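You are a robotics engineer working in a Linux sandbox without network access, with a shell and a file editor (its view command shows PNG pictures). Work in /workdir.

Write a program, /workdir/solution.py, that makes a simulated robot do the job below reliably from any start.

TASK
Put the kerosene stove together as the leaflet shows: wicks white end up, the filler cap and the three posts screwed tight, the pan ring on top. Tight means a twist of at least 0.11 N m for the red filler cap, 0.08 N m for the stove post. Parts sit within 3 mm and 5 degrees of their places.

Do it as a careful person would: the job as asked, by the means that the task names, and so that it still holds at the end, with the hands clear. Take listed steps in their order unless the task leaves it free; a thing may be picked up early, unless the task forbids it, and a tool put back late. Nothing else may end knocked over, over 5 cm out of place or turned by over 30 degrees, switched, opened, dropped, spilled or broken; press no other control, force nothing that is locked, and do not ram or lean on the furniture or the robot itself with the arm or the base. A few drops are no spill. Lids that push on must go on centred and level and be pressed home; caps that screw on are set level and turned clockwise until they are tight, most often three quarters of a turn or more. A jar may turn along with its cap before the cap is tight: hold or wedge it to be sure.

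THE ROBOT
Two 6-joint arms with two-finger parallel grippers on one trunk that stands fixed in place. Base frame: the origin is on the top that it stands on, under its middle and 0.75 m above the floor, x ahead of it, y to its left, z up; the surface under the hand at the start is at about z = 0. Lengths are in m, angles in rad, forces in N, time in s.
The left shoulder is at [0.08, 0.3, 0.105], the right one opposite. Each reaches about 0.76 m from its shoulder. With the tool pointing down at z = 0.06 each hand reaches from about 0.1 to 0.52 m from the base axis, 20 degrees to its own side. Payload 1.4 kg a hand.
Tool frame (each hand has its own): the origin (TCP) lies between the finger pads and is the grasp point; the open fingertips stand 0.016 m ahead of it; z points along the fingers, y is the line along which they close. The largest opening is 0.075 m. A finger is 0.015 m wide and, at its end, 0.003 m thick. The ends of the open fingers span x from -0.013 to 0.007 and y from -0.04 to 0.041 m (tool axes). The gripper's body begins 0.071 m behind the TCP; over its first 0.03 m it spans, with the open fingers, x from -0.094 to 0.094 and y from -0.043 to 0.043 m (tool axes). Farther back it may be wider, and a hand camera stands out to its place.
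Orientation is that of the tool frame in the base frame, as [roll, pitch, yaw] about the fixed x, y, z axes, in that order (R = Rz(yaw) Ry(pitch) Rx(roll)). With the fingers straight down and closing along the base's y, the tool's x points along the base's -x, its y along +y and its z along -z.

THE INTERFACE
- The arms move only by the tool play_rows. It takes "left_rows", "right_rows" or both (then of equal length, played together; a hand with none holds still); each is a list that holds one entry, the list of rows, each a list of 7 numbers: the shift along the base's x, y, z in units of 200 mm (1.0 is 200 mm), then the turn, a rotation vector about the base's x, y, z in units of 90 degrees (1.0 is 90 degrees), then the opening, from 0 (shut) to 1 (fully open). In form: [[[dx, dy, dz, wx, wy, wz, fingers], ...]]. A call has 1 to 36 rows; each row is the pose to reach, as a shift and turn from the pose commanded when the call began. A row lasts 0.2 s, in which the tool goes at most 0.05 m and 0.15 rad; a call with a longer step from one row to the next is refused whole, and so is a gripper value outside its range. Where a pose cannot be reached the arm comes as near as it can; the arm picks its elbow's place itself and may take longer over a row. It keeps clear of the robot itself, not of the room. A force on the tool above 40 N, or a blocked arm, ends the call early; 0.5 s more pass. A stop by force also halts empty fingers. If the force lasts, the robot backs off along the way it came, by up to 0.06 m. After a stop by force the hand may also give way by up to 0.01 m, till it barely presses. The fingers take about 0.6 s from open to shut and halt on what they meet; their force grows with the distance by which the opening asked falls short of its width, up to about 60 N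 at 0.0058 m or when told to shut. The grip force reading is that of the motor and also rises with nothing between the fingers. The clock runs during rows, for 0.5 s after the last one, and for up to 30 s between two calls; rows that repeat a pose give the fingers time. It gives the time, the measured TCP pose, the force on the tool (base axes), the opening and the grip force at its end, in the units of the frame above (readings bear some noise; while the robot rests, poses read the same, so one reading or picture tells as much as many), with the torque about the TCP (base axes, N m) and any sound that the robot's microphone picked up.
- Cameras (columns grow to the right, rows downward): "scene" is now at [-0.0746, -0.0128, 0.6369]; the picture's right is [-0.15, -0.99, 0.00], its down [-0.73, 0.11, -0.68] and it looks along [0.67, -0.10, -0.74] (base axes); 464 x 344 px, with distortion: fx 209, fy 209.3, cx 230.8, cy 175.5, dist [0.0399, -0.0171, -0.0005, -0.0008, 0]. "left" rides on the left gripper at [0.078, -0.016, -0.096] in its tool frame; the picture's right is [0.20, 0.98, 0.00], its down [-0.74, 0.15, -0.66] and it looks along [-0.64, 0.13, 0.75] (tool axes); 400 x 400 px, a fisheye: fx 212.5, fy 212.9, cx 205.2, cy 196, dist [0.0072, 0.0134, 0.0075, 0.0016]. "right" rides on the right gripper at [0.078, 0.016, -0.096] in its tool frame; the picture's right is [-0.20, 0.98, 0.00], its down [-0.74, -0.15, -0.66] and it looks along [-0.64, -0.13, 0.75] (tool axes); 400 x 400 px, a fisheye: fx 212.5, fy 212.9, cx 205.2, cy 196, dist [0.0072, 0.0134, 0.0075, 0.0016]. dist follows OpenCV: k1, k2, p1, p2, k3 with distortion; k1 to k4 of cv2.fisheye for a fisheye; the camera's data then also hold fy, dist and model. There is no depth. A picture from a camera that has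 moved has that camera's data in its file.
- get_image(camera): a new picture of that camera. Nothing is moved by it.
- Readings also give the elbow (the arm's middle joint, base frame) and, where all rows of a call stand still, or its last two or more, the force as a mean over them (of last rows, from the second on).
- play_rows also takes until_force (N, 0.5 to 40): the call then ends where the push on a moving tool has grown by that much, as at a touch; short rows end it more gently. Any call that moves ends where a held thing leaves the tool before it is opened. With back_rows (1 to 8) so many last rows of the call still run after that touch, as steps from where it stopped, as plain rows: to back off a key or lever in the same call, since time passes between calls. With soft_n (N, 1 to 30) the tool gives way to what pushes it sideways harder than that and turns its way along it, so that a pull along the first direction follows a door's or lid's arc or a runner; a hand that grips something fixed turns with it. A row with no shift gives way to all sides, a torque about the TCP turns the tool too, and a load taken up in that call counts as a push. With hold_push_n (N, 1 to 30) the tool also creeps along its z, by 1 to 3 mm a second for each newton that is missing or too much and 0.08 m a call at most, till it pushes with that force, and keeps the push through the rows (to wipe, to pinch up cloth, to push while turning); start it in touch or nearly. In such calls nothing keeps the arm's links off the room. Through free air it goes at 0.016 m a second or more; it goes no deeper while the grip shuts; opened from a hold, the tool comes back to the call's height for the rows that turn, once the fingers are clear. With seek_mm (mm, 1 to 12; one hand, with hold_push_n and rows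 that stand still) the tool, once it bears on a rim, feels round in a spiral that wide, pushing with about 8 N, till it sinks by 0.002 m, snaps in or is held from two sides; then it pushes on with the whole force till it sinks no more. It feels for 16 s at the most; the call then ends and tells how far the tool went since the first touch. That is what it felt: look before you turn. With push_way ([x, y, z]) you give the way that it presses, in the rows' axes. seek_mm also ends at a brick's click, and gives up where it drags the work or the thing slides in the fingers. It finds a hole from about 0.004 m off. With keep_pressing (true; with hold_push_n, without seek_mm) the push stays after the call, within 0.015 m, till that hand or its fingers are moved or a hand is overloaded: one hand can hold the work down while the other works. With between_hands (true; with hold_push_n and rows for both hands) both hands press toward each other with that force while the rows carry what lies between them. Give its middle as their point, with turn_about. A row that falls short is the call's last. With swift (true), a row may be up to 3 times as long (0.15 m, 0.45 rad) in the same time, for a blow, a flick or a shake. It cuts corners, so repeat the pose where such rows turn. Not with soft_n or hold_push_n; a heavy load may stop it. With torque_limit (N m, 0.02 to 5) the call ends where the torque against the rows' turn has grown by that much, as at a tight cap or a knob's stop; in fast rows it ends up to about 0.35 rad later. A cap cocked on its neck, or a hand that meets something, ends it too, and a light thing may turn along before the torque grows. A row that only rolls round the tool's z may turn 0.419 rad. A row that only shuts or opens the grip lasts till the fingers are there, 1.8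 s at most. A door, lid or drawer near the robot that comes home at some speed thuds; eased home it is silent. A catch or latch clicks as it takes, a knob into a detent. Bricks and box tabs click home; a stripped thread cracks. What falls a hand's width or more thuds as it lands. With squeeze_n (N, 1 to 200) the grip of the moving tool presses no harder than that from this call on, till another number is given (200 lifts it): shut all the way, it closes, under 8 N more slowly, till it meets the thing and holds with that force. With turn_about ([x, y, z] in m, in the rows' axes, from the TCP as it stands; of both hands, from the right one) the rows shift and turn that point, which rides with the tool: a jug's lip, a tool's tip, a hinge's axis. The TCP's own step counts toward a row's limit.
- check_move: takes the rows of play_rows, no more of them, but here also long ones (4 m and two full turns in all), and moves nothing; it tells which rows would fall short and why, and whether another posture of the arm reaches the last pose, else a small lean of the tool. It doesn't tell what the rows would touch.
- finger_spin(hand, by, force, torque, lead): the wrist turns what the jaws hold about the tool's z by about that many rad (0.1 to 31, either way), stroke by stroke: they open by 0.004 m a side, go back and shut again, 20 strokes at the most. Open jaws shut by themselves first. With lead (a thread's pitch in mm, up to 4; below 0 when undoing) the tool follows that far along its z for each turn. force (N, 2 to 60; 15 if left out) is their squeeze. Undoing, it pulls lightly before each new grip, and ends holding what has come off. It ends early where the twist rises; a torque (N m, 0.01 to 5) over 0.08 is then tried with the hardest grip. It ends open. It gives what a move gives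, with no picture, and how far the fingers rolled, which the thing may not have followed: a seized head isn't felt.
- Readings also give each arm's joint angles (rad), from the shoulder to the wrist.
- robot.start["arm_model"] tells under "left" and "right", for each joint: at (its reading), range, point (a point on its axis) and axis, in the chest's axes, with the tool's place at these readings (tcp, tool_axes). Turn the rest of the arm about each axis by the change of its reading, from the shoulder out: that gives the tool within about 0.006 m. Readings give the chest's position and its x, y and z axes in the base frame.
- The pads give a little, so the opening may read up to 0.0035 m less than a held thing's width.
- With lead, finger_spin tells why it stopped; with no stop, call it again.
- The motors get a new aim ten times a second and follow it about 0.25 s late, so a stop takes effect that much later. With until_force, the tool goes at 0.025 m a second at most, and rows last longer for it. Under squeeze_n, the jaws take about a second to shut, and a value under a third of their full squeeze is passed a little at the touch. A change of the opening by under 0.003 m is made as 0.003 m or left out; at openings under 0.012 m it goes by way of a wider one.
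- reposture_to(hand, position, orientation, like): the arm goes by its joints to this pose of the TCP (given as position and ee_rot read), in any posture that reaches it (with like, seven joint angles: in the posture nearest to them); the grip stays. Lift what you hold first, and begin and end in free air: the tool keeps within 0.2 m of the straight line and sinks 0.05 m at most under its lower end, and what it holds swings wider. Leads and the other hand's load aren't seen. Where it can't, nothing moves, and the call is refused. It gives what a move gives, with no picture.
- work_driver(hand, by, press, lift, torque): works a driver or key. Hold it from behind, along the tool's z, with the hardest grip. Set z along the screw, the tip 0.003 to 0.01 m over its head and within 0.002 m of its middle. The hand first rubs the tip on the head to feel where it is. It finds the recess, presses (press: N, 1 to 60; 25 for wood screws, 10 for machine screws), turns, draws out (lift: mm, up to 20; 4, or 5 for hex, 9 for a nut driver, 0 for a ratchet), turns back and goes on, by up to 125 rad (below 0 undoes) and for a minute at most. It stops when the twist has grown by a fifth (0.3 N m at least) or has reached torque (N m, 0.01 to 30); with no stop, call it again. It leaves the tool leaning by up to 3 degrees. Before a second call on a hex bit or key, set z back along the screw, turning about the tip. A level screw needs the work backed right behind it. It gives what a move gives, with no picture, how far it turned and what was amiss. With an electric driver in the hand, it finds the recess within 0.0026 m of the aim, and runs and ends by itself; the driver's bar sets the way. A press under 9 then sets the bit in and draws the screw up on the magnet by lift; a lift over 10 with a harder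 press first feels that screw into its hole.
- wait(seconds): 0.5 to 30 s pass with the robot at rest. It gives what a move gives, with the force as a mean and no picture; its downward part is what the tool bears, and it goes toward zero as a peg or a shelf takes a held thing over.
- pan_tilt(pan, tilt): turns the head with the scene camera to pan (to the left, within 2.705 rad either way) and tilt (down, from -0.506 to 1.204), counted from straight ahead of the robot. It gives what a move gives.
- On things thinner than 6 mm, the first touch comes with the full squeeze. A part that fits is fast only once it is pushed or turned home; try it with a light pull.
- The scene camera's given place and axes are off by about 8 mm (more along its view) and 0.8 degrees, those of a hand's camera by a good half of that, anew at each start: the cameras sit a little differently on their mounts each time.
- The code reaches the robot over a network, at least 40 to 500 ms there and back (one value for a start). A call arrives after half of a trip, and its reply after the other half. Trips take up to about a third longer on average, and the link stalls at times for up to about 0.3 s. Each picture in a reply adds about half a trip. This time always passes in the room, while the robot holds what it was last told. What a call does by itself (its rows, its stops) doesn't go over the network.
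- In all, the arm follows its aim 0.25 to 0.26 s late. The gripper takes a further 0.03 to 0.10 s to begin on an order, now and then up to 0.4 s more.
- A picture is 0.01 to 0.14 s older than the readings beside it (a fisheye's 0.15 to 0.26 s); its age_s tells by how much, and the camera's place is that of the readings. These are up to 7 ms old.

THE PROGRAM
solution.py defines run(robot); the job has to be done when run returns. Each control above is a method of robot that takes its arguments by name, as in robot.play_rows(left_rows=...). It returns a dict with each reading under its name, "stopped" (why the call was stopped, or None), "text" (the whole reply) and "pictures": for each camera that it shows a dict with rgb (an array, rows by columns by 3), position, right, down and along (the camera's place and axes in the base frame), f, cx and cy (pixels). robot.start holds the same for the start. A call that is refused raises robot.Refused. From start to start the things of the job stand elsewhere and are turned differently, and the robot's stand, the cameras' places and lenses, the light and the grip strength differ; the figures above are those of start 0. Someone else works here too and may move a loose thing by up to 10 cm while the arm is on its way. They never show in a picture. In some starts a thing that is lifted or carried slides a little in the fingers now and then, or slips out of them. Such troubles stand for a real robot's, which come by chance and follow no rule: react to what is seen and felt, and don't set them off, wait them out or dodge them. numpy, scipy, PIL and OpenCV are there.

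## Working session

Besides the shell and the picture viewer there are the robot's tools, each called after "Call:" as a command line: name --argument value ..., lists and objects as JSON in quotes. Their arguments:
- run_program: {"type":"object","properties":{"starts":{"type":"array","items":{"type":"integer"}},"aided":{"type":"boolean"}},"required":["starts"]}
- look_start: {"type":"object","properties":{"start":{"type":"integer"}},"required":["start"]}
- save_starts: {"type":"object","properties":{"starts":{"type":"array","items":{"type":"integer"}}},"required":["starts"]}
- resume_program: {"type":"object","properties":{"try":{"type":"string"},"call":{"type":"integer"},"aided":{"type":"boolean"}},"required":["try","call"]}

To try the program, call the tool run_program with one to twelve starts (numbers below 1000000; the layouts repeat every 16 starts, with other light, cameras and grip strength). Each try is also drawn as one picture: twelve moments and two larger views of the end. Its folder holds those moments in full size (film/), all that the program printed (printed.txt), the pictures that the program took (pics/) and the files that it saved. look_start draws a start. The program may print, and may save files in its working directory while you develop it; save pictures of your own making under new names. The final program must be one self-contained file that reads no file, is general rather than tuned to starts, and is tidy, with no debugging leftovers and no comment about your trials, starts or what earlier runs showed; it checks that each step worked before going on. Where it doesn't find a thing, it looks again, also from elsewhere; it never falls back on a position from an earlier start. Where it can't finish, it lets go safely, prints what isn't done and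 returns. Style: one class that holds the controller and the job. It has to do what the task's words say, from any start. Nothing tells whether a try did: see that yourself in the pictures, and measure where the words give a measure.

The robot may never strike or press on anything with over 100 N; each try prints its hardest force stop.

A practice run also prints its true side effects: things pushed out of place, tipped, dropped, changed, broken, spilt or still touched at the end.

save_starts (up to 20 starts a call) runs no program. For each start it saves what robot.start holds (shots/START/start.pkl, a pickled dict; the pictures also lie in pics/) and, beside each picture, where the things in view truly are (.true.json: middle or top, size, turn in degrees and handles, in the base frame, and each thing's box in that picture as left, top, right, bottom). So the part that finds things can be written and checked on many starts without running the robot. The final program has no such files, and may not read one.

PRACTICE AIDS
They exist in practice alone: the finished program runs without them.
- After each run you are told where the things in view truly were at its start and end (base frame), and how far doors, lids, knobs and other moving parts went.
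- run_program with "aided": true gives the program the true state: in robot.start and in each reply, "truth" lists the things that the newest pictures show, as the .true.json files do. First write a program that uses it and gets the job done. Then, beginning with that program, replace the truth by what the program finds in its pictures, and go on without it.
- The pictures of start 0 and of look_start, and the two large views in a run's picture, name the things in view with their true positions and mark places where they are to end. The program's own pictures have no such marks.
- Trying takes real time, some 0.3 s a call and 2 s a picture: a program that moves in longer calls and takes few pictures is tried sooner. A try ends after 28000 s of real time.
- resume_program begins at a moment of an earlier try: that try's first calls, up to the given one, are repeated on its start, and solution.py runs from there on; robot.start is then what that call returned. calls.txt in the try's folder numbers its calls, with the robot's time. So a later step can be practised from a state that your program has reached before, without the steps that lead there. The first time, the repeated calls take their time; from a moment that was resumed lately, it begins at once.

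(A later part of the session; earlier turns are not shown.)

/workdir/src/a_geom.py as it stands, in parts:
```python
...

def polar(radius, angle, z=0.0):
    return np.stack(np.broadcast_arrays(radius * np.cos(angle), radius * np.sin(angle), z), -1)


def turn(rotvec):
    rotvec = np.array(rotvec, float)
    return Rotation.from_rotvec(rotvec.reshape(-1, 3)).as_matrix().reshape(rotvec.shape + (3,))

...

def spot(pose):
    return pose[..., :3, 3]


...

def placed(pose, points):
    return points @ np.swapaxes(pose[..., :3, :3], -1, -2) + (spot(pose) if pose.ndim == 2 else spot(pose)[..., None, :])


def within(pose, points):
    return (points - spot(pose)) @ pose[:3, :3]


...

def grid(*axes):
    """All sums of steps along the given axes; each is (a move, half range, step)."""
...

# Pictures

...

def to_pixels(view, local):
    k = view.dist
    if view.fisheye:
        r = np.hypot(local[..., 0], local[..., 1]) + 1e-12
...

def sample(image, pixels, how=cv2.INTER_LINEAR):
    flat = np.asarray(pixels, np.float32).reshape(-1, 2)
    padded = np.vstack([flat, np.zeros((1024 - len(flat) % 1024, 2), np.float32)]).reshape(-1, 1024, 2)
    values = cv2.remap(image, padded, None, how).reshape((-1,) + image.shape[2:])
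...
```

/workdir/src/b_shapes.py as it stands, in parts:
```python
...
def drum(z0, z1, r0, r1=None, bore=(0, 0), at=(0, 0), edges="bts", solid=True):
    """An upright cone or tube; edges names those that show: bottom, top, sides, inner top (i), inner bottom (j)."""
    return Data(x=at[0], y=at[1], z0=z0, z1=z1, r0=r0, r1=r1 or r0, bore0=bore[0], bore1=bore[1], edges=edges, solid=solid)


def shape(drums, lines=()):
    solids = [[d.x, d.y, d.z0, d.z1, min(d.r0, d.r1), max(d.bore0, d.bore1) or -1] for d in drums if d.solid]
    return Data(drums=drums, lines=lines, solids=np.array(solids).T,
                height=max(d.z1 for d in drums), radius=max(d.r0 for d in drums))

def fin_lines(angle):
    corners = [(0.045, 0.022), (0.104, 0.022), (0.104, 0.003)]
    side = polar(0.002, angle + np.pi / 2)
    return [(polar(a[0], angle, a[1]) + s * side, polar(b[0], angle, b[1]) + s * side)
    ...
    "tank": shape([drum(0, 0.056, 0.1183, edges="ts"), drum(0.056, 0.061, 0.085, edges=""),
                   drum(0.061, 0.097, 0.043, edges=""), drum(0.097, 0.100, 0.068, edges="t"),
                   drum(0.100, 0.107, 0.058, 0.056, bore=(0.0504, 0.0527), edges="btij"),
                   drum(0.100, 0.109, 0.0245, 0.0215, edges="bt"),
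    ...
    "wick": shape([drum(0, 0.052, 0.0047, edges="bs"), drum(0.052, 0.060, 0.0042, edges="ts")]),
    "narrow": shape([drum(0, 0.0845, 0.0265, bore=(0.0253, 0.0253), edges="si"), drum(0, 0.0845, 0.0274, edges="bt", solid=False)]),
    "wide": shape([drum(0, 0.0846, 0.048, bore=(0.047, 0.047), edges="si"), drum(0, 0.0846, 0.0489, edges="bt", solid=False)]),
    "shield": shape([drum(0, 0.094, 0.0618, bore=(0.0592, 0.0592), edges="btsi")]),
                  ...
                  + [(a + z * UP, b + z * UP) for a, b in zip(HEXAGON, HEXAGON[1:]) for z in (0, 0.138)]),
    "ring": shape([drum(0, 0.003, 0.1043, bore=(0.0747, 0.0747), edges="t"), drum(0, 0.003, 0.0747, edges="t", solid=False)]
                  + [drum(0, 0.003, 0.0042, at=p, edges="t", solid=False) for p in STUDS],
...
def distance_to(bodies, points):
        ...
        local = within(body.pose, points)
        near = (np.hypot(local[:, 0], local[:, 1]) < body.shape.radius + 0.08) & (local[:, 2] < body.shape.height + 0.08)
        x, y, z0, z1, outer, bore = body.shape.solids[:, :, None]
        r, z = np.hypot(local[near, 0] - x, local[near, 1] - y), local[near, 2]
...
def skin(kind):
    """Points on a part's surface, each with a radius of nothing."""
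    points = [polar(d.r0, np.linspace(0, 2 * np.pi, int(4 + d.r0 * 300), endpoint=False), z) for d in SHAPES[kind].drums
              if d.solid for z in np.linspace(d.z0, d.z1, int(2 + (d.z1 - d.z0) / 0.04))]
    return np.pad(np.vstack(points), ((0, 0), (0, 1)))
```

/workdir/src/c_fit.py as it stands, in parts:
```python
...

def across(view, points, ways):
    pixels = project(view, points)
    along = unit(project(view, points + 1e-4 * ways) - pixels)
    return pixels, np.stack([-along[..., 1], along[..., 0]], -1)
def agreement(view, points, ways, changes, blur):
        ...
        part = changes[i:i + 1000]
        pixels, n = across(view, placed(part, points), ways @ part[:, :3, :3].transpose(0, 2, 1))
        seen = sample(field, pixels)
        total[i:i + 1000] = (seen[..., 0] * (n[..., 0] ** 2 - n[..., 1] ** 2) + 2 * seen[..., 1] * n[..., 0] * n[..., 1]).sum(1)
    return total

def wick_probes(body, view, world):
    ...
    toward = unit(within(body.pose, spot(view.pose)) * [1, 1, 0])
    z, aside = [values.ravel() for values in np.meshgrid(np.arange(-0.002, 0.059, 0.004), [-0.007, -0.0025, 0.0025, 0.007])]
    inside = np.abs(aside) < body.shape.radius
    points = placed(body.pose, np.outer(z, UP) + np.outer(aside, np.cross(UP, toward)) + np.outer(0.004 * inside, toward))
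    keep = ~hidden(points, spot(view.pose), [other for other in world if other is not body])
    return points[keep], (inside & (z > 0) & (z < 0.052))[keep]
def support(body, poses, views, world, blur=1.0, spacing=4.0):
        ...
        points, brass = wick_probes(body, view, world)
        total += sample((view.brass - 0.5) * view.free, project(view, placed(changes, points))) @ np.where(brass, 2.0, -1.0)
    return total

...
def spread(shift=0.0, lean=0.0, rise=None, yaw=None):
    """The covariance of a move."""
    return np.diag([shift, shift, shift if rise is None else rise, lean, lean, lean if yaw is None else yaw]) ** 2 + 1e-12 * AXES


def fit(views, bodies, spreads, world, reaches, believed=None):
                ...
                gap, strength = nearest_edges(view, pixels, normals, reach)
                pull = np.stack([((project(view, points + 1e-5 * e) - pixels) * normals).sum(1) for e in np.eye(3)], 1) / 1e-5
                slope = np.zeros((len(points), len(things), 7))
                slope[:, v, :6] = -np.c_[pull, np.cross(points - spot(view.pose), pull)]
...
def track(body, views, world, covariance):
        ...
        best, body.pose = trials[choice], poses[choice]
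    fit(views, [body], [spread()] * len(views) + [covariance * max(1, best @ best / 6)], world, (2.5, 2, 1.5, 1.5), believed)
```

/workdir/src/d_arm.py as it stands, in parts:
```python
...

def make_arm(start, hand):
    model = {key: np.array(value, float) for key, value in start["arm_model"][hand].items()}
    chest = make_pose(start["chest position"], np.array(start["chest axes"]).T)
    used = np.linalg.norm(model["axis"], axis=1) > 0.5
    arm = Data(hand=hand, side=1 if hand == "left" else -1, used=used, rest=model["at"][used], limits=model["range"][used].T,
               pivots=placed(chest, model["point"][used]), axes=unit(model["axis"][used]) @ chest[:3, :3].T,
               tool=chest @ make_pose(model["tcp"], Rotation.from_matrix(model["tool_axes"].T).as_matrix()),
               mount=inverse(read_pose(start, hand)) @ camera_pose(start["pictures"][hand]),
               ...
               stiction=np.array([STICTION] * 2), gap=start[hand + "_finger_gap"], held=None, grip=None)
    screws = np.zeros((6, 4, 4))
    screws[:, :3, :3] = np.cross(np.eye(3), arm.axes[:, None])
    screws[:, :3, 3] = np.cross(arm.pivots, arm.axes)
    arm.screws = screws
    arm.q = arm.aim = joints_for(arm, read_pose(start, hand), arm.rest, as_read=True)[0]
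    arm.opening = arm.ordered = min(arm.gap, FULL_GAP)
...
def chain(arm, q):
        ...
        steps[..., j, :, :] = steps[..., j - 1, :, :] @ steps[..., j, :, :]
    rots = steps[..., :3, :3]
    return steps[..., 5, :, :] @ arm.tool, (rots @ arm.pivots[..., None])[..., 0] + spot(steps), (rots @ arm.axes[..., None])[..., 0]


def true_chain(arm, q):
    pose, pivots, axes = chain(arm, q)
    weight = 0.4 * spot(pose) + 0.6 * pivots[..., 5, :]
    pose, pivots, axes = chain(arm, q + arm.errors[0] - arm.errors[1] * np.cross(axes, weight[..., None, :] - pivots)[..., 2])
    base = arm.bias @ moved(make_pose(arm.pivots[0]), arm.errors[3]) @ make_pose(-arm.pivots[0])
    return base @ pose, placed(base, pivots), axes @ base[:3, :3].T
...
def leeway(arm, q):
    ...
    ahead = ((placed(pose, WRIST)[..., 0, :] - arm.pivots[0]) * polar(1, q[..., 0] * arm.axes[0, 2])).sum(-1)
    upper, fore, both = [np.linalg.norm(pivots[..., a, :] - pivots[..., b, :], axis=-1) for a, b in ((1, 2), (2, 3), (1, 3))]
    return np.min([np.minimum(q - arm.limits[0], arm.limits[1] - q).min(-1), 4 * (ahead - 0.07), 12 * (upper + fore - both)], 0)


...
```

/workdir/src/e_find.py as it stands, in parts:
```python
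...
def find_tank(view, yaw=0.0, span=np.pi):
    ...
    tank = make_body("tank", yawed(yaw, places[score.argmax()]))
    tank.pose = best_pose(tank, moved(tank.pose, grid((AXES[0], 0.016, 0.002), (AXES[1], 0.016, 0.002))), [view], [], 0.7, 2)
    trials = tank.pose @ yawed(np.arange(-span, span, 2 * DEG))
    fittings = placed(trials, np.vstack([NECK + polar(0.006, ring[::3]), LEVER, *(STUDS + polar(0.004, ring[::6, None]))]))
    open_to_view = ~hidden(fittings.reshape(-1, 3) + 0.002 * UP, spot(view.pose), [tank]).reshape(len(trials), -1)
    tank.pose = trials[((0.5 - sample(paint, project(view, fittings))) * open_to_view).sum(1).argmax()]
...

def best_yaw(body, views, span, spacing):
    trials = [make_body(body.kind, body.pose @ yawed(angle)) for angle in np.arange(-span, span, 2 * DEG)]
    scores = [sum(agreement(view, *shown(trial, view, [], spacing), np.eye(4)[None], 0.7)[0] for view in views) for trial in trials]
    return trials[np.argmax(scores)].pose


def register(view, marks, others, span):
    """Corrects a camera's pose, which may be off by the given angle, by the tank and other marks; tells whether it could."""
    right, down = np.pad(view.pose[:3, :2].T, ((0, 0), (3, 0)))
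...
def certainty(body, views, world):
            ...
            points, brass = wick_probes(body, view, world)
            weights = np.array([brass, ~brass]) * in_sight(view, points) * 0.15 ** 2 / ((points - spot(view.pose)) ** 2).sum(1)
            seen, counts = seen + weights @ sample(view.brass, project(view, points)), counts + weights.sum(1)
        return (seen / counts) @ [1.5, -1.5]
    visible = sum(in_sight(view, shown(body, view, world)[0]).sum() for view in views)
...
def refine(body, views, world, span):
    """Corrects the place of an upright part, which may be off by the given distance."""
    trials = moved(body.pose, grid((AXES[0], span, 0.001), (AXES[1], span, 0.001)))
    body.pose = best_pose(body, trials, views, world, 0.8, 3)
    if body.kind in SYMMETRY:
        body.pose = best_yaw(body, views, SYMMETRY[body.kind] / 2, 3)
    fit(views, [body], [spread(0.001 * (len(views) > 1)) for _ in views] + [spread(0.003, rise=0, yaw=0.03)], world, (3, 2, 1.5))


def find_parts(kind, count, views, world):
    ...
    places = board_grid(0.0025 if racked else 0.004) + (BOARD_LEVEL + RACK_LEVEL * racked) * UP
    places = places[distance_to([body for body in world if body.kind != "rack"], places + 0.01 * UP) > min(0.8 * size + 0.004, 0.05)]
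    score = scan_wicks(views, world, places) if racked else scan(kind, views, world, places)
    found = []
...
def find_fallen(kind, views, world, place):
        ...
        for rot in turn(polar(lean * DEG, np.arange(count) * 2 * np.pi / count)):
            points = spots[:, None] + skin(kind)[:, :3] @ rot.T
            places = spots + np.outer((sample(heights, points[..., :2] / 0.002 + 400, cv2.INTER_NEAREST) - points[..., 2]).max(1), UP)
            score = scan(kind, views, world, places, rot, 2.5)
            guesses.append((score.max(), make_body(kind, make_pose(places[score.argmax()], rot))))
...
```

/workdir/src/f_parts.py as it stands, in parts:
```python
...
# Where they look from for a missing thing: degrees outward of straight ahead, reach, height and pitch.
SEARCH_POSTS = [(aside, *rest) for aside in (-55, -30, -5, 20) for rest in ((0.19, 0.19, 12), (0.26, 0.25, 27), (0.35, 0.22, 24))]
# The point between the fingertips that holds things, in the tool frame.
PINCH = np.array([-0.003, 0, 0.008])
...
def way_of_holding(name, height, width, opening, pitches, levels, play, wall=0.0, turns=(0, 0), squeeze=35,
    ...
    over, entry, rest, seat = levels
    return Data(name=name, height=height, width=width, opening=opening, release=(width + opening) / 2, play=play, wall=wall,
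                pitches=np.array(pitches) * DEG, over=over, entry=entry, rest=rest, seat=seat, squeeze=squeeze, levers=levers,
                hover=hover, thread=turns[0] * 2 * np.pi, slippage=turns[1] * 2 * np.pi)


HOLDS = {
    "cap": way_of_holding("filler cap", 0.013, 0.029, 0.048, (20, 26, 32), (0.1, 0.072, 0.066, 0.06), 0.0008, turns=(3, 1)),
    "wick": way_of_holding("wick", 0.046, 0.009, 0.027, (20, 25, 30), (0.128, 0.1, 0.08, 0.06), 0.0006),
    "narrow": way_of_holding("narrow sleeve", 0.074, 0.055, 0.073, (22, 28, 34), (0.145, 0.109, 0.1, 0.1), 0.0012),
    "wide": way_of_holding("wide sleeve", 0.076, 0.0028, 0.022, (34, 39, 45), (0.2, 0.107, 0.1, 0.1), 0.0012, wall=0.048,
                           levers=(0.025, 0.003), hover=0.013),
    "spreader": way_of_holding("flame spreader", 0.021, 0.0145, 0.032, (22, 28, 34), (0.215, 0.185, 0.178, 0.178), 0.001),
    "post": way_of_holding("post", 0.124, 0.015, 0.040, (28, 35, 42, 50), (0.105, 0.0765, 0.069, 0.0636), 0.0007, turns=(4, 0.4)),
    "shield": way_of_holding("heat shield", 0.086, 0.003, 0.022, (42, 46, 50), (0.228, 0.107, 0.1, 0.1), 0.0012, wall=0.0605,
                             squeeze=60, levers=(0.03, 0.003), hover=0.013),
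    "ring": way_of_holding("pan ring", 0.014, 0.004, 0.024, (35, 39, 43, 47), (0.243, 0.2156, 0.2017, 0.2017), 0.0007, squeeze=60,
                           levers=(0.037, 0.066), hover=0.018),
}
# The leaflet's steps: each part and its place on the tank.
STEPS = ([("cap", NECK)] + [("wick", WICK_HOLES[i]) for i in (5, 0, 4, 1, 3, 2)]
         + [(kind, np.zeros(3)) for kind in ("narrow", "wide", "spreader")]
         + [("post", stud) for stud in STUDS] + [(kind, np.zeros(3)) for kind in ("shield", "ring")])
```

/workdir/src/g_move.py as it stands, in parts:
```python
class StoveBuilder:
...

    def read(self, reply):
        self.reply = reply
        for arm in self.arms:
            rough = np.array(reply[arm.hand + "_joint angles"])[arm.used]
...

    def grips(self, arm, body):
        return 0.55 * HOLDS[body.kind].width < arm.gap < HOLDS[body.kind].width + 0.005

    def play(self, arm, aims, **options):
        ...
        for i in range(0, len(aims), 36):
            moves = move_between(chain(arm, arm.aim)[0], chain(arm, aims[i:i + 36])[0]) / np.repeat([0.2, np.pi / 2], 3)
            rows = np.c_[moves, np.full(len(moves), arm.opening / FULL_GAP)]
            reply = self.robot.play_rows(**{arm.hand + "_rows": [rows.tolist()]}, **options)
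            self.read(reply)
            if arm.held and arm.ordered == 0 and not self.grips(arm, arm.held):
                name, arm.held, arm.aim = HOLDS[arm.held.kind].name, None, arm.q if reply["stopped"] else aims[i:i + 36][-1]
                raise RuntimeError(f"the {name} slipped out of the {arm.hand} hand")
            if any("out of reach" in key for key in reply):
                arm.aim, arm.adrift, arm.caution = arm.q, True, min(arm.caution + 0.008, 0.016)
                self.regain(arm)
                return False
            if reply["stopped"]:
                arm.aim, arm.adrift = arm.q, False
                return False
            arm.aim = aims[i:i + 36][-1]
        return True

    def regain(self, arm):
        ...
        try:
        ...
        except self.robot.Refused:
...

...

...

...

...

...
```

```bash
cd /workdir && ./build.sh && cp solution.py old/pre_tidy.py && cp -r src old/src_025 && cat > tmp/edit.py <<'EOF'
exec(open('dev/sub.py').read())
sub('src/a_geom.py',
 ('''def polar(radius, angle, z=0.0):
''', '''def polar(radius, angle, z=0.0):
    """Points given by their distance from the z axis, their angle round it and their height."""
'''),
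 ('''def turn(rotvec):
''', '''def turn(rotvec):
    """The rotation matrices of a stack of rotation vectors."""
'''),
 ('''def spot(pose):
''', '''def spot(pose):
    """A pose's position."""
'''),
 ('''def placed(pose, points):
    return points @ np.swapaxes(pose[..., :3, :3], -1, -2) + (spot(pose) if pose.ndim == 2 else spot(pose)[..., None, :])
''', '''def placed(pose, points):
    """Points of a pose's own frame in the outer frame."""
    shift = spot(pose) if pose.ndim == 2 else spot(pose)[..., None, :]
    return points @ np.swapaxes(pose[..., :3, :3], -1, -2) + shift
'''),
 ('''def within(pose, points):
''', '''def within(pose, points):
    """Points of the outer frame in a pose's own frame."""
'''),
 ('''def grid(*axes):''', '''def flat_grid(span, step):
    """Level shifts that fill a square."""
    return grid((AXES[0], span, step), (AXES[1], span, step))


def grid(*axes):'''),
 ('''def to_pixels(view, local):
''', '''def to_pixels(view, local):
    """Where points of the camera's own frame show in its picture."""
'''),
 ('''def sample(image, pixels, how=cv2.INTER_LINEAR):
''', '''def sample(image, pixels, how=cv2.INTER_LINEAR):
    """An image's values at a stack of pixels."""
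'''))
s=open('src/a_geom.py').read(); i=s.index('def flat_grid'); j=s.index('def grid(*axes)'); k=s.index('# Pictures')
open('src/a_geom.py','w').write(s[:i]+s[j:k]+s[i:j]+s[k:])
sub('src/b_shapes.py',
 ('''bore0=bore[0], bore1=bore[1], edges=edges, solid=solid)''', '''bore0=bore[0], bore1=bore[1], edges=edges,
                solid=solid)'''),
 ('''def shape(drums, lines=()):
''', '''def shape(drums, lines=()):
    """A part's model, made of drums and of further straight edges."""
'''),
 ('''def fin_lines(angle):
''', '''def fin_lines(angle):
    """The edges of one of the pan ring's fins."""
'''),
 ('''edges="si"), drum(0, 0.0845, 0.0274,''', '''edges="si"),
                     drum(0, 0.0845, 0.0274,'''),
 ('''edges="si"), drum(0, 0.0846, 0.0489,''', '''edges="si"),
                   drum(0, 0.0846, 0.0489,'''),
 ('''edges="t"), drum(0, 0.003, 0.0747,''', '''edges="t"),
                   drum(0, 0.003, 0.0747,'''),
 ('''        near = (np.hypot(local[:, 0], local[:, 1]) < body.shape.radius + 0.08) & (local[:, 2] < body.shape.height + 0.08)
''', '''        near = (np.hypot(*local[:, :2].T) < body.shape.radius + 0.08) & (local[:, 2] < body.shape.height + 0.08)
'''),
 ('''    """Points on a part's surface, each with a radius of nothing."""
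    points = [polar(d.r0, np.linspace(0, 2 * np.pi, int(4 + d.r0 * 300), endpoint=False), z) for d in SHAPES[kind].drums
              if d.solid for z in np.linspace(d.z0, d.z1, int(2 + (d.z1 - d.z0) / 0.04))]
    return np.pad(np.vstack(points), ((0, 0), (0, 1)))
''', '''    """Points on a part's surface."""
    return np.vstack([polar(d.r0, np.linspace(0, 2 * np.pi, int(4 + d.r0 * 300), endpoint=False), z)
                      for d in SHAPES[kind].drums if d.solid
                      for z in np.linspace(d.z0, d.z1, int(2 + (d.z1 - d.z0) / 0.04))])
'''))
sub('src/c_fit.py',
 ('''def across(view, points, ways):
''', '''def across(view, points, ways):
    """The pixels of an outline, and its normals in the picture."""
'''),
 ('''        pixels, n = across(view, placed(part, points), ways @ part[:, :3, :3].transpose(0, 2, 1))
        seen = sample(field, pixels)
        total[i:i + 1000] = (seen[..., 0] * (n[..., 0] ** 2 - n[..., 1] ** 2) + 2 * seen[..., 1] * n[..., 0] * n[..., 1]).sum(1)
''', '''        pixels, normals = across(view, placed(part, points), ways @ part[:, :3, :3].transpose(0, 2, 1))
        seen, nx, ny = sample(field, pixels), normals[..., 0], normals[..., 1]
        total[i:i + 1000] = (seen[..., 0] * (nx ** 2 - ny ** 2) + 2 * seen[..., 1] * nx * ny).sum(1)
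'''),
 ('''    z, aside = [values.ravel() for values in np.meshgrid(np.arange(-0.002, 0.059, 0.004), [-0.007, -0.0025, 0.0025, 0.007])]
    inside = np.abs(aside) < body.shape.radius
    points = placed(body.pose, np.outer(z, UP) + np.outer(aside, np.cross(UP, toward)) + np.outer(0.004 * inside, toward))
''', '''    z, aside = map(np.ravel, np.meshgrid(np.arange(-0.002, 0.059, 0.004), [-0.007, -0.0025, 0.0025, 0.007]))
    inside = np.abs(aside) < body.shape.radius
    local = np.outer(z, UP) + np.outer(aside, np.cross(UP, toward)) + np.outer(0.004 * inside, toward)
    points = placed(body.pose, local)
'''),
 ('''        total += sample((view.brass - 0.5) * view.free, project(view, placed(changes, points))) @ np.where(brass, 2.0, -1.0)
''', '''        seen = sample((view.brass - 0.5) * view.free, project(view, placed(changes, points)))
        total += seen @ np.where(brass, 2.0, -1.0)
'''),
 ('''    return np.diag([shift, shift, shift if rise is None else rise, lean, lean, lean if yaw is None else yaw]) ** 2 + 1e-12 * AXES
''', '''    sizes = [shift, shift, shift if rise is None else rise, lean, lean, lean if yaw is None else yaw]
    return np.diag(sizes) ** 2 + 1e-12 * AXES
'''),
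 ('''                pull = np.stack([((project(view, points + 1e-5 * e) - pixels) * normals).sum(1) for e in np.eye(3)], 1) / 1e-5
''', '''                pull = ((project(view, points + 1e-5 * np.eye(3)[:, None]) - pixels) * normals).sum(2).T / 1e-5
'''),
 ('''    fit(views, [body], [spread()] * len(views) + [covariance * max(1, best @ best / 6)], world, (2.5, 2, 1.5, 1.5), believed)
''', '''    spreads = [spread()] * len(views) + [covariance * max(1, best @ best / 6)]
    fit(views, [body], spreads, world, (2.5, 2, 1.5, 1.5), believed)
'''))
sub('src/d_arm.py',
 ('''def make_arm(start, hand):
''', '''def make_arm(start, hand):
    """An arm's geometry, what is known of its errors, and its state."""
'''),
 ('''    arm = Data(hand=hand, side=1 if hand == "left" else -1, used=used, rest=model["at"][used], limits=model["range"][used].T,
''', '''    arm = Data(hand=hand, side=1 if hand == "left" else -1, used=used,
               rest=model["at"][used], limits=model["range"][used].T,
'''),
 ('''    screws = np.zeros((6, 4, 4))
    screws[:, :3, :3] = np.cross(np.eye(3), arm.axes[:, None])
    screws[:, :3, 3] = np.cross(arm.pivots, arm.axes)
    arm.screws = screws
''', '''    arm.screws = np.zeros((6, 4, 4))
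    arm.screws[:, :3, :3] = np.cross(np.eye(3), arm.axes[:, None])
    arm.screws[:, :3, 3] = np.cross(arm.pivots, arm.axes)
'''),
 ('''    rots = steps[..., :3, :3]
    return steps[..., 5, :, :] @ arm.tool, (rots @ arm.pivots[..., None])[..., 0] + spot(steps), (rots @ arm.axes[..., None])[..., 0]
''', '''    pivots, axes = [(steps[..., :3, :3] @ vectors[..., None])[..., 0] for vectors in (arm.pivots, arm.axes)]
    return steps[..., 5, :, :] @ arm.tool, pivots + spot(steps), axes
'''),
 ('''def true_chain(arm, q):
''', '''def true_chain(arm, q):
    """The same, with the arm's errors and with the correction that the latest pictures gave (bias)."""
'''),
 ('''    pose, pivots, axes = chain(arm, q + arm.errors[0] - arm.errors[1] * np.cross(axes, weight[..., None, :] - pivots)[..., 2])
''', '''    levers = np.cross(axes, weight[..., None, :] - pivots)[..., 2]
    pose, pivots, axes = chain(arm, q + arm.errors[0] - arm.errors[1] * levers)
'''),
 ('''    upper, fore, both = [np.linalg.norm(pivots[..., a, :] - pivots[..., b, :], axis=-1) for a, b in ((1, 2), (2, 3), (1, 3))]
    return np.min([np.minimum(q - arm.limits[0], arm.limits[1] - q).min(-1), 4 * (ahead - 0.07), 12 * (upper + fore - both)], 0)
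''', '''    slack = np.linalg.norm(pivots[..., [1, 2, 1], :] - pivots[..., [2, 3, 3], :], axis=-1) @ [1, 1, -1]
    return np.min([np.minimum(q - arm.limits[0], arm.limits[1] - q).min(-1), 4 * (ahead - 0.07), 12 * slack], 0)
'''))
sub('src/e_find.py',
 ('''    tank.pose = best_pose(tank, moved(tank.pose, grid((AXES[0], 0.016, 0.002), (AXES[1], 0.016, 0.002))), [view], [], 0.7, 2)
''', '''    tank.pose = best_pose(tank, moved(tank.pose, flat_grid(0.016, 0.002)), [view], [], 0.7, 2)
'''),
 ('''    fittings = placed(trials, np.vstack([NECK + polar(0.006, ring[::3]), LEVER, *(STUDS + polar(0.004, ring[::6, None]))]))
''', '''    unpainted = np.vstack([NECK + polar(0.006, ring[::3]), LEVER, *(STUDS + polar(0.004, ring[::6, None]))])
    fittings = placed(trials, unpainted)
'''),
 ('''def best_yaw(body, views, span, spacing):
''', '''def best_yaw(body, views, span, spacing):
    """A body's pose, turned about its own axis so that the views agree best with it."""
'''),
 ('''    scores = [sum(agreement(view, *shown(trial, view, [], spacing), np.eye(4)[None], 0.7)[0] for view in views) for trial in trials]
''', '''    scores = [sum(agreement(view, *shown(trial, view, [], spacing), np.eye(4)[None], 0.7)[0] for view in views)
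              for trial in trials]
'''),
 ('''"""Corrects a camera's pose, which may be off by the given angle, by the tank and other marks; tells whether it could."""''',
  '''"""Corrects a camera's pose, off by up to the given angle, by the tank and other marks; tells whether it could."""'''),
 ('''            weights = np.array([brass, ~brass]) * in_sight(view, points) * 0.15 ** 2 / ((points - spot(view.pose)) ** 2).sum(1)
            seen, counts = seen + weights @ sample(view.brass, project(view, points)), counts + weights.sum(1)
''', '''            nearness = 0.15 ** 2 / ((points - spot(view.pose)) ** 2).sum(1)
            weights = np.array([brass, ~brass]) * in_sight(view, points) * nearness
            seen += weights @ sample(view.brass, project(view, points))
            counts += weights.sum(1)
'''),
 ('''    trials = moved(body.pose, grid((AXES[0], span, 0.001), (AXES[1], span, 0.001)))
    body.pose = best_pose(body, trials, views, world, 0.8, 3)
''', '''    body.pose = best_pose(body, moved(body.pose, flat_grid(span, 0.001)), views, world, 0.8, 3)
'''),
 ('''    fit(views, [body], [spread(0.001 * (len(views) > 1)) for _ in views] + [spread(0.003, rise=0, yaw=0.03)], world, (3, 2, 1.5))
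''', '''    fit(views, [body], [spread(0.001)] * len(views) + [spread(0.003, rise=0, yaw=0.03)], world, (3, 2, 1.5))
'''),
 ('''    places = places[distance_to([body for body in world if body.kind != "rack"], places + 0.01 * UP) > min(0.8 * size + 0.004, 0.05)]
''', '''    room = distance_to([body for body in world if body.kind != "rack"], places + 0.01 * UP)
    places = places[room > min(0.8 * size + 0.004, 0.05)]
'''),
 ('''            points = spots[:, None] + skin(kind)[:, :3] @ rot.T
            places = spots + np.outer((sample(heights, points[..., :2] / 0.002 + 400, cv2.INTER_NEAREST) - points[..., 2]).max(1), UP)
''', '''            points = spots[:, None] + skin(kind) @ rot.T
            below = sample(heights, points[..., :2] / 0.002 + 400, cv2.INTER_NEAREST)
            places = spots + np.outer((below - points[..., 2]).max(1), UP)
'''))
sub('src/f_parts.py',
 ('''for aside in (-55, -30, -5, 20) for rest in''', '''for aside in (-55, -30, -5, 20)
                for rest in'''),
 ('''    return Data(name=name, height=height, width=width, opening=opening, release=(width + opening) / 2, play=play, wall=wall,
                pitches=np.array(pitches) * DEG, over=over, entry=entry, rest=rest, seat=seat, squeeze=squeeze, levers=levers,
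                hover=hover, thread=turns[0] * 2 * np.pi, slippage=turns[1] * 2 * np.pi)
''', '''    return Data(name=name, height=height, wall=wall, width=width, opening=opening, release=(width + opening) / 2,
                pitches=np.array(pitches) * DEG, squeeze=squeeze, over=over, entry=entry, rest=rest, seat=seat,
                play=play, levers=levers, hover=hover, thread=turns[0] * 2 * np.pi, slippage=turns[1] * 2 * np.pi)
'''))
s=open('src/f_parts.py').read(); i=s.index('HOLDS = {'); j=s.index("# The leaflet's steps")
open('src/f_parts.py','w').write(s[:i]+'''HOLDS = {
    "cap": way_of_holding("filler cap", height=0.013, width=0.029, opening=0.048, pitches=(20, 26, 32),
                          levels=(0.1, 0.072, 0.066, 0.06), play=0.0008, turns=(3, 1)),
    "wick": way_of_holding("wick", height=0.046, width=0.009, opening=0.027, pitches=(20, 25, 30),
                           levels=(0.128, 0.1, 0.08, 0.06), play=0.0006),
    "narrow": way_of_holding("narrow sleeve", height=0.074, width=0.055, opening=0.073, pitches=(22, 28, 34),
                             levels=(0.145, 0.109, 0.1, 0.1), play=0.0012),
    "wide": way_of_holding("wide sleeve", height=0.076, width=0.0028, opening=0.022, pitches=(34, 39, 45),
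                           levels=(0.2, 0.107, 0.1, 0.1), play=0.0012, wall=0.048, levers=(0.025, 0.003), hover=0.013),
    "spreader": way_of_holding("flame spreader", height=0.021, width=0.0145, opening=0.032, pitches=(22, 28, 34),
                               levels=(0.215, 0.185, 0.178, 0.178), play=0.001),
    "post": way_of_holding("post", height=0.124, width=0.015, opening=0.040, pitches=(28, 35, 42, 50),
                           levels=(0.105, 0.0765, 0.069, 0.0636), play=0.0007, turns=(4, 0.4)),
    "shield": way_of_holding("heat shield", height=0.086, width=0.003, opening=0.022, pitches=(42, 46, 50),
                             levels=(0.228, 0.107, 0.1, 0.1), play=0.0012, wall=0.0605, squeeze=60,
                             levers=(0.03, 0.003), hover=0.013),
    "ring": way_of_holding("pan ring", height=0.014, width=0.004, opening=0.024, pitches=(35, 39, 43, 47),
                           levels=(0.243, 0.2156, 0.2017, 0.2017), play=0.0007, squeeze=60,
                           levers=(0.037, 0.066), hover=0.018),
}
'''+s[j:])
sub('src/g_move.py',
 ('''    def read(self, reply):
''', '''    def read(self, reply):
        """Takes over a reply's readings; the joint angles are sharpened by the tool's pose."""
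'''),
 ('''    def grips(self, arm, body):
''', '''    def grips(self, arm, body):
        """Whether the fingers stand as far apart as the part is wide."""
'''),
 ('''            moves = move_between(chain(arm, arm.aim)[0], chain(arm, aims[i:i + 36])[0]) / np.repeat([0.2, np.pi / 2], 3)
            rows = np.c_[moves, np.full(len(moves), arm.opening / FULL_GAP)]
            reply = self.robot.play_rows(**{arm.hand + "_rows": [rows.tolist()]}, **options)
            self.read(reply)
            if arm.held and arm.ordered == 0 and not self.grips(arm, arm.held):
                name, arm.held, arm.aim = HOLDS[arm.held.kind].name, None, arm.q if reply["stopped"] else aims[i:i + 36][-1]
                raise RuntimeError(f"the {name} slipped out of the {arm.hand} hand")
            if any("out of reach" in key for key in reply):
                arm.aim, arm.adrift, arm.caution = arm.q, True, min(arm.caution + 0.008, 0.016)
                self.regain(arm)
                return False
            if reply["stopped"]:
                arm.aim, arm.adrift = arm.q, False
                return False
            arm.aim = aims[i:i + 36][-1]
        return True
''', '''            batch = aims[i:i + 36]
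            moves = move_between(chain(arm, arm.aim)[0], chain(arm, batch)[0]) / np.repeat([0.2, np.pi / 2], 3)
            rows = np.c_[moves, np.full(len(moves), arm.opening / FULL_GAP)]
            reply = self.robot.play_rows(**{arm.hand + "_rows": [rows.tolist()]}, **options)
            self.read(reply)
            arm.aim = arm.q if reply["stopped"] else batch[-1]
            if arm.held and arm.ordered == 0 and not self.grips(arm, arm.held):
                lost, arm.held = arm.held, None
                raise RuntimeError(f"the {HOLDS[lost.kind].name} slipped out of the {arm.hand} hand")
            if any("out of reach" in key for key in reply):
                arm.aim, arm.adrift, arm.caution = arm.q, True, min(arm.caution + 0.008, 0.016)
                self.regain(arm)
                return False
            if reply["stopped"]:
                arm.adrift = False
                return False
        return True
'''),
 ('''            reply = self.robot.reposture_to(hand=arm.hand, position=self.reply[arm.hand + "_position"],
                                            orientation=self.reply[arm.hand + "_ee_rot"], like=self.reply[arm.hand + "_joint angles"])
''', '''            reply = self.robot.reposture_to(hand=arm.hand, position=self.reply[arm.hand + "_position"],
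                                            orientation=self.reply[arm.hand + "_ee_rot"],
                                            like=self.reply[arm.hand + "_joint angles"])
'''),
 ('''    def trace(self, arm, poses, pace, **options):
''', '''    def trace(self, arm, poses, pace, **options):
        """Moves the tool through a dense row of poses."""
'''),
 ('''        local = hand_balls(arm, gap)
        if arm.held:
            points = skin(arm.held.kind)
            local = np.vstack([local, np.c_[placed(arm.grip, points[:, :3]), points[:, 3]]])
        return local
''', '''        local = hand_balls(arm, gap)
        if arm.held:
            local = np.vstack([local, np.pad(placed(arm.grip, skin(arm.held.kind)), ((0, 0), (0, 1)))])
        return local
'''),
 ('''    def bearing(self, arm, place):
''', '''    def bearing(self, arm, place):
        """The heading from an arm's base to a place."""
'''),
 ('''    def park(self, arm):
''', '''    def park(self, arm):
        """Takes a hand out of the way, to where its camera still sees the stove."""
'''))
sub('src/h_look.py',
 ('''    def add_loose(self, bodies):
''', '''    def add_loose(self, bodies):
        """Notes parts that were found, and under each wick its piece of the rack."""
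'''),
 ('''    def survey(self, views):
''', '''    def survey(self, views):
        """Finds all parts in the pictures, the large ones first."""
'''),
 ('''        posts = [(arm, self.posture(arm, arm.side * aside * DEG, *rest)) for arm in self.arms for aside, *rest in SEARCH_POSTS]
''', '''        posts = [(arm, self.posture(arm, arm.side * aside * DEG, *rest))
                 for arm in self.arms for aside, *rest in SEARCH_POSTS]
'''),
 ('''"""Searches the board for a part that isn't where it was, from more sides at each attempt; lists what it found."""''',
  '''"""Searches the board for a missing part, from more sides at each attempt; lists what it found."""'''),
 ('''        turns, backs, ups, pitches = grid((AXES[0], 60, 15), (AXES[1], 0.045, 0.03), (AXES[2], 0.06, 0.03), (AXES[3], 15, 10))[:, :4].T
''', '''        choices = grid((AXES[0], 60, 15), (AXES[1], 0.045, 0.03), (AXES[2], 0.06, 0.03), (AXES[3], 15, 10))
        turns, backs, ups, pitches = choices[:, :4].T
'''),
 ('''        local = (sight[:, None] @ poses[:, :3, :3])[:, 0]
        crossing = np.abs(np.cross(unit(sight * [1, 1, 0]), unit((focus - spot(eye_pose(self.other(arm), other_q[0]))) * [1, 1, 0]))[:, 2])
        score = (crossing - 6 * np.linalg.norm(sight, axis=1) + np.minimum(0.5 * unit(-sight)[:, 2], 0.3)
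                 - 0.1 * np.maximum(np.abs(np.arctan2(-local[:, 0], local[:, 2]) / DEG - 16) - 9, 0)
                 - 0.1 * np.maximum(np.abs(np.arctan2(local[:, 1], local[:, 2]) / DEG) - 25, 0) - 10 * np.maximum(0.15 - margin, 0))
        score[0] += 0.3
        best = np.argsort(-score)[:150]
        local = self.balls(arm, FULL_GAP)
        score = score[best] - 100 * np.maximum(0.02 - np.min([self.elbow_room(arm, q[best], local, each) for each in other_q], 0), 0)
''', '''        other_sight = focus - spot(eye_pose(self.other(arm), other_q[0]))
        crossing = np.abs(np.cross(unit(sight * [1, 1, 0]), unit(other_sight * [1, 1, 0]))[:, 2])
        x, y, z = (sight[:, None] @ poses[:, :3, :3])[:, 0].T
        askew = np.maximum(np.abs(np.arctan2([-x, y], z).T / DEG - [16, 0]) - [9, 25], 0).sum(1)
        score = (crossing - 6 * np.linalg.norm(sight, axis=1) + np.minimum(0.5 * unit(-sight)[:, 2], 0.3)
                 - 0.1 * askew - 10 * np.maximum(0.15 - margin, 0))
        score[0] += 0.3
        best = np.argsort(-score)[:150]
        room = np.min([self.elbow_room(arm, q[best], self.balls(arm, FULL_GAP), each) for each in other_q], 0)
        score = score[best] - 100 * np.maximum(0.02 - room, 0)
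'''),
 ('''        """A picture from a hand whose camera's pose is corrected by the stove's outline, of which a part may hide some."""''',
  '''        """A hand's picture, its camera's pose corrected by the stove's outline, of which a part may hide some."""'''),
 ('''        view.sure = register(view, marks, self.loose + [make_body(body.kind, body.pose, 0.003) for body in screens], span)
''', '''        screens = [make_body(body.kind, body.pose, halo=0.003) for body in screens]
        view.sure = register(view, marks, self.loose + screens, span)
'''),
 ('''        self.shift_stove(moved(self.tank.pose, np.sum([move_between(self.tank.pose, pose) for pose in poses + [self.tank.pose]], 0) / (len(poses) + 0.5)))
''', '''        creep = sum((move_between(self.tank.pose, pose) for pose in poses), np.zeros(6)) / (len(poses) + 0.5)
        self.shift_stove(moved(self.tank.pose, creep))
'''),
 ('''        """Finds the stove anew with the scene camera, from behind both hands."""''',
  '''        """Makes sure of the stove's place from both parked hands, if need be with the scene camera's help."""'''),
 ('''            tank = find_tank(make_view(self.robot.get_image(camera="scene")["pictures"]["scene"]), yaw_of(self.tank.pose), 45 * DEG)
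''', '''            scene = make_view(self.robot.get_image(camera="scene")["pictures"]["scene"])
            tank = find_tank(scene, yaw_of(self.tank.pose), 45 * DEG)
'''),
 ('''        """The covariance of a held part's pose: it slides and swings between the fingers more easily than across them."""
        tool, hold = tool_pose(arm), HOLDS[arm.held.kind]
        lever = spot(arm.held.pose) - placed(tool, PINCH)
        shifts = np.pad(tool[:3, :3].T, ((0, 0), (0, 3))) * [[0.0018], [0.0012], [0.0018]]
        swings = np.c_[np.cross(tool[:3, :3].T, lever), tool[:3, :3].T] * [[0.006 + 0.2 * hold.wall], [0.02], [0.006 + 0.2 * hold.wall]]
''', '''        """The covariance of a held part's pose: it slides and swings along the pads more easily than across them."""
        tool, wobble = tool_pose(arm), 0.006 + 0.2 * HOLDS[arm.held.kind].wall
        axes, lever = tool[:3, :3].T, spot(arm.held.pose) - placed(tool, PINCH)
        shifts = np.pad(axes, ((0, 0), (0, 3))) * [[0.0018], [0.0012], [0.0018]]
        swings = np.c_[np.cross(axes, lever), axes] * [[wobble], [0.02], [wobble]]
'''))
sub('src/i_hand.py',
 ('''        options = []
        for pitch in hold.pitches:''', '''        options, seats, own_side = [], self.tank.pose @ sites, min(2 * arm.side * spot(body.pose)[1], 0.2)
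        for pitch in hold.pitches:'''),
 ('self.ease(arm, self.tank.pose @ sites, grip, (hold.rest,', 'self.ease(arm, seats, grip, (hold.rest,'),
 ('self.ease(arm, self.tank.pose @ sites, grip, (hold.seat,', 'self.ease(arm, seats, grip, (hold.seat,'),
 ('''                sweep = 0
''', '''                sweeps = np.zeros(len(sites))
'''),
 ('''                    putting, sweep = np.minimum(putting, np.maximum(wide, short - 0.8)), (wide > short - 0.8) * 60 + 60
''', '''                    putting = np.minimum(putting, np.maximum(wide, short - 0.8))
                    sweeps = np.where(wide > short - 0.8, 120, 60) * DEG
'''),
 (''' + min(2 * arm.side * spot(body.pose)[1], 0.2)
                options.append(Data(score=score, arm=arm, body=body, grip=grip, turn=turns[taking.argmax()], site=sites[best],
                                    sweep=np.broadcast_to(sweep, len(sites))[best] * DEG, blocked=taking.max() < -5,
                                    screwed=False, tries=0))
''', ''' + own_side
                options.append(Data(score=score, blocked=taking.max() < -5, arm=arm, body=body, grip=grip,
                                    turn=turns[taking.argmax()], site=sites[best], sweep=sweeps[best],
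                                    on_thread=False, screwed=False, tries=0))
'''),
 ('''        level = HOLDS[arm.held.kind].over if np.hypot(*foot[:2]) < 0.12 else spot(arm.held.origin)[2] - BOARD_LEVEL + 0.045
''', '''        on_stove = np.hypot(*foot[:2]) < 0.12
        level = HOLDS[arm.held.kind].over if on_stove else spot(arm.held.origin)[2] - BOARD_LEVEL + 0.045
'''),
 ('''"""The joint angles that lower the part by the shoulder alone, which keeps it in line better than all joints do."""''',
  '''"""The joint angles that lower the part by the shoulder alone, which keeps it in line best."""'''),
 ('''            height = np.clip(within(self.tank.pose, spot(arm.held.pose))[2] - hold.entry, hold.hover - 0.006, hold.hover)
            goal = tool_pose(arm, self.dip(arm, joints_for(arm, self.goal(arm, site, hold.entry), arm.q)[0], -height))
''', '''            height = within(self.tank.pose, spot(arm.held.pose))[2] - hold.entry
            entering = joints_for(arm, self.goal(arm, site, hold.entry), arm.q)[0]
            goal = tool_pose(arm, self.dip(arm, entering, -np.clip(height, hold.hover - 0.006, hold.hover)))
'''),
 ('''    def let_go(self, arm, opening):
''', '''    def let_go(self, arm, opening):
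        """Opens the fingers and raises them off the part."""
'''),
 ('''"""Swings the hand round a screwed part's axis, to an angle from the middle of its sweep; tells how far it went."""''',
  '''"""Swings the hand round a screwed part's axis, to an angle from its sweep's middle; tells how far it went."""'''),
 ('''            angle = self.stroke(plan, plan.sweep if body.turned < hold.thread else 60 * DEG, 1.2, squeeze_n=30, torque_limit=TIGHT)
''', '''            sweep = plan.sweep if body.turned < hold.thread else 60 * DEG
            angle = self.stroke(plan, sweep, 1.2, squeeze_n=30, torque_limit=TIGHT)
'''))
sub('src/j_job.py',
 ('''    def lacks(self, kind):
''', '''    def lacks(self, kind):
        """Whether a part of this kind is unaccounted for."""
'''),
 ('''        faults = miss[2] > 0.003, miss[2] + lean * body.shape.radius > 0.005, lean > 4 * DEG, np.hypot(*miss[:2]) > 0.007
        if any(faults) or (hold.thread and not plan.screwed):
''', '''        high = miss[2] > 0.003 or miss[2] + lean * body.shape.radius > 0.005
        if high or lean > 4 * DEG or np.hypot(*miss[:2]) > 0.007 or (hold.thread and not plan.screwed):
'''),
 ('''        plan = max((self.plan(arm, body, site) for arm in self.arms for body in there or found or bodies), key=lambda plan: plan.score)
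''', '''        plans = [self.plan(arm, body, site) for arm in self.arms for body in there or found or bodies]
        plan = max(plans, key=lambda plan: plan.score)
'''),
 ('''        plan.on_thread = bool(there and HOLDS[kind].thread)
        if plan.on_thread:
            plan.body.pose, plan.turn = self.tank.pose @ raised(plan.site, within(self.tank.pose, spot(plan.body.pose))[2]), np.eye(4)
''', '''        if there and HOLDS[kind].thread:
            level = within(self.tank.pose, spot(plan.body.pose))[2]
            plan.on_thread, plan.turn, plan.body.pose = True, np.eye(4), self.tank.pose @ raised(plan.site, level)
'''),
 ('''            print(f"Stopped: {trouble}. Not fitted:", ", ".join(HOLDS[kind].name for kind, _ in STEPS[len(self.fitted):]))
''', '''            left = ", ".join(HOLDS[kind].name for kind, _ in STEPS[len(self.fitted):])
            print(f"Stopped: {trouble}. Not fitted: {left}.")
'''))
EOF
python3 tmp/edit.py && ./build.sh && awk 'length>120' solution.py; wc -l solution.py; cat > dev/t_same.py <<'EOF'
# t_same.py FILE_A FILE_B RUN: both programs against a run's recorded replies; prints how far their calls agree
import sys,pickle,numpy as np,cv2,time
def stream(path):
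    with open(path,'rb') as f:
        while True:
            try: yield pickle.load(f)
            except EOFError: return
class End(Exception): pass
class Back:
    class Refused(Exception): pass
    def __init__(s,run):
        L=list(stream(f'/workdir/runs/{run}/log.pkl')); s.start=L[0]; s.L=L[1:]; s.i=0; s.calls=[]; s.same=0
    def __getattr__(s,name):
        def call(**kw):
            s.calls.append((name,kw))
            for j in range(s.i,min(s.i+8,len(s.L))):
                n,nm,k,o=s.L[j]
                if nm==name and k.get('camera')==kw.get('camera') and ('left_rows' in k)==('left_rows' in kw):
                    s.i=j+1; o=dict(o); s.same+=diff((nm,k),(name,kw))<1e-4
                    if o.get('pictures'): o['pictures']={c:{**p,'rgb':cv2.imdecode(p['rgb'],1)} for c,p in o['pictures'].items()}
                    return o
            raise End
        return call
def diff(a,b):
    if a[0]!=b[0] or set(a[1])!=set(b[1]): return 9
    d=0
    for k in a[1]:
        x,y=a[1][k],b[1][k]
        d=max(d,9*(x!=y) if isinstance(x,str) else 9 if np.shape(x)!=np.shape(y) else np.abs(np.array(x,float)-np.array(y,float)).max())
    return d
out=[]
for f in sys.argv[1:-1]:
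    G={}; exec(compile(open(f).read(),f,'exec'),G); R=Back(sys.argv[-1])
    try: G['run'](R)
    except End: pass
    out.append(R.calls); print(f,len(R.calls),'calls;',R.same,'as recorded, of',len(R.L))
if len(out)>1:
    D=[diff(a,b) for a,b in zip(*out)]; print('max diff',max(D),'first over 1e-6',next((i for i,d in enumerate(D) if d>1e-6),None))
EOF
time python3 dev/t_same.py old/pre_tidy.py solution.py 016_start52 2>&1 | tail -12 | cut -c1-200
```

```text
1525 solution.py
the wick slipped out of the left hand
old/pre_tidy.py 166 calls; 59 as recorded, of 540
the wick slipped out of the left hand
solution.py 166 calls; 59 as recorded, of 540
max diff 0 first over 1e-6 None
real	1m19.620s
user	1m21.660s
sys	0m1.028s
```

```bash
cd /workdir && cat old/pre_tidy.py dev/harness.py dev/full.py > solution.py && python3 dev/t_fake.py 11 2>&1 | tail -4 | cut -c1-100 && cp tmp/f/start11/log.pkl tmp/logA.pkl && ./build.sh dev/full.py && python3 dev/t_fake.py 11 2>&1 | tail -4 | cut -c1-100 && python3 - <<'EOF'
import pickle,numpy as np
def stream(path):
    with open(path,'rb') as f:
        while True:
            try: yield pickle.load(f)
            except EOFError: return
A=list(stream('tmp/logA.pkl'))[1:]; B=list(stream('tmp/f/start11/log.pkl'))[1:]
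print(len(A),len(B),max(np.abs(np.array(a[2][k],float)-np.array(b[2][k],float)).max() for a,b in zip(A,B) for k in a[2] if 'rows' in k))
EOF
rm tmp/logA.pkl; df -h /workdir | tail -1; du -sh runs
```

```text
The stove is assembled.
calls 520 pics 151 real 28 cpu 29 MB 254
rows 4874
{'fore-fore': (224, 162), 'fore-wr': (178, 121), 'fore-hand': (164, 142), 'fing-fore': (157, 430), '
The stove is assembled.
calls 520 pics 151 real 27 cpu 28 MB 270
rows 4874
{'fore-fore': (224, 162), 'fore-wr': (178, 121), 'fore-hand': (164, 142), 'fing-fore': (157, 430), '
520 520 0.0
/dev/vda        252G   16G   66G  20% /
11G	runs
```

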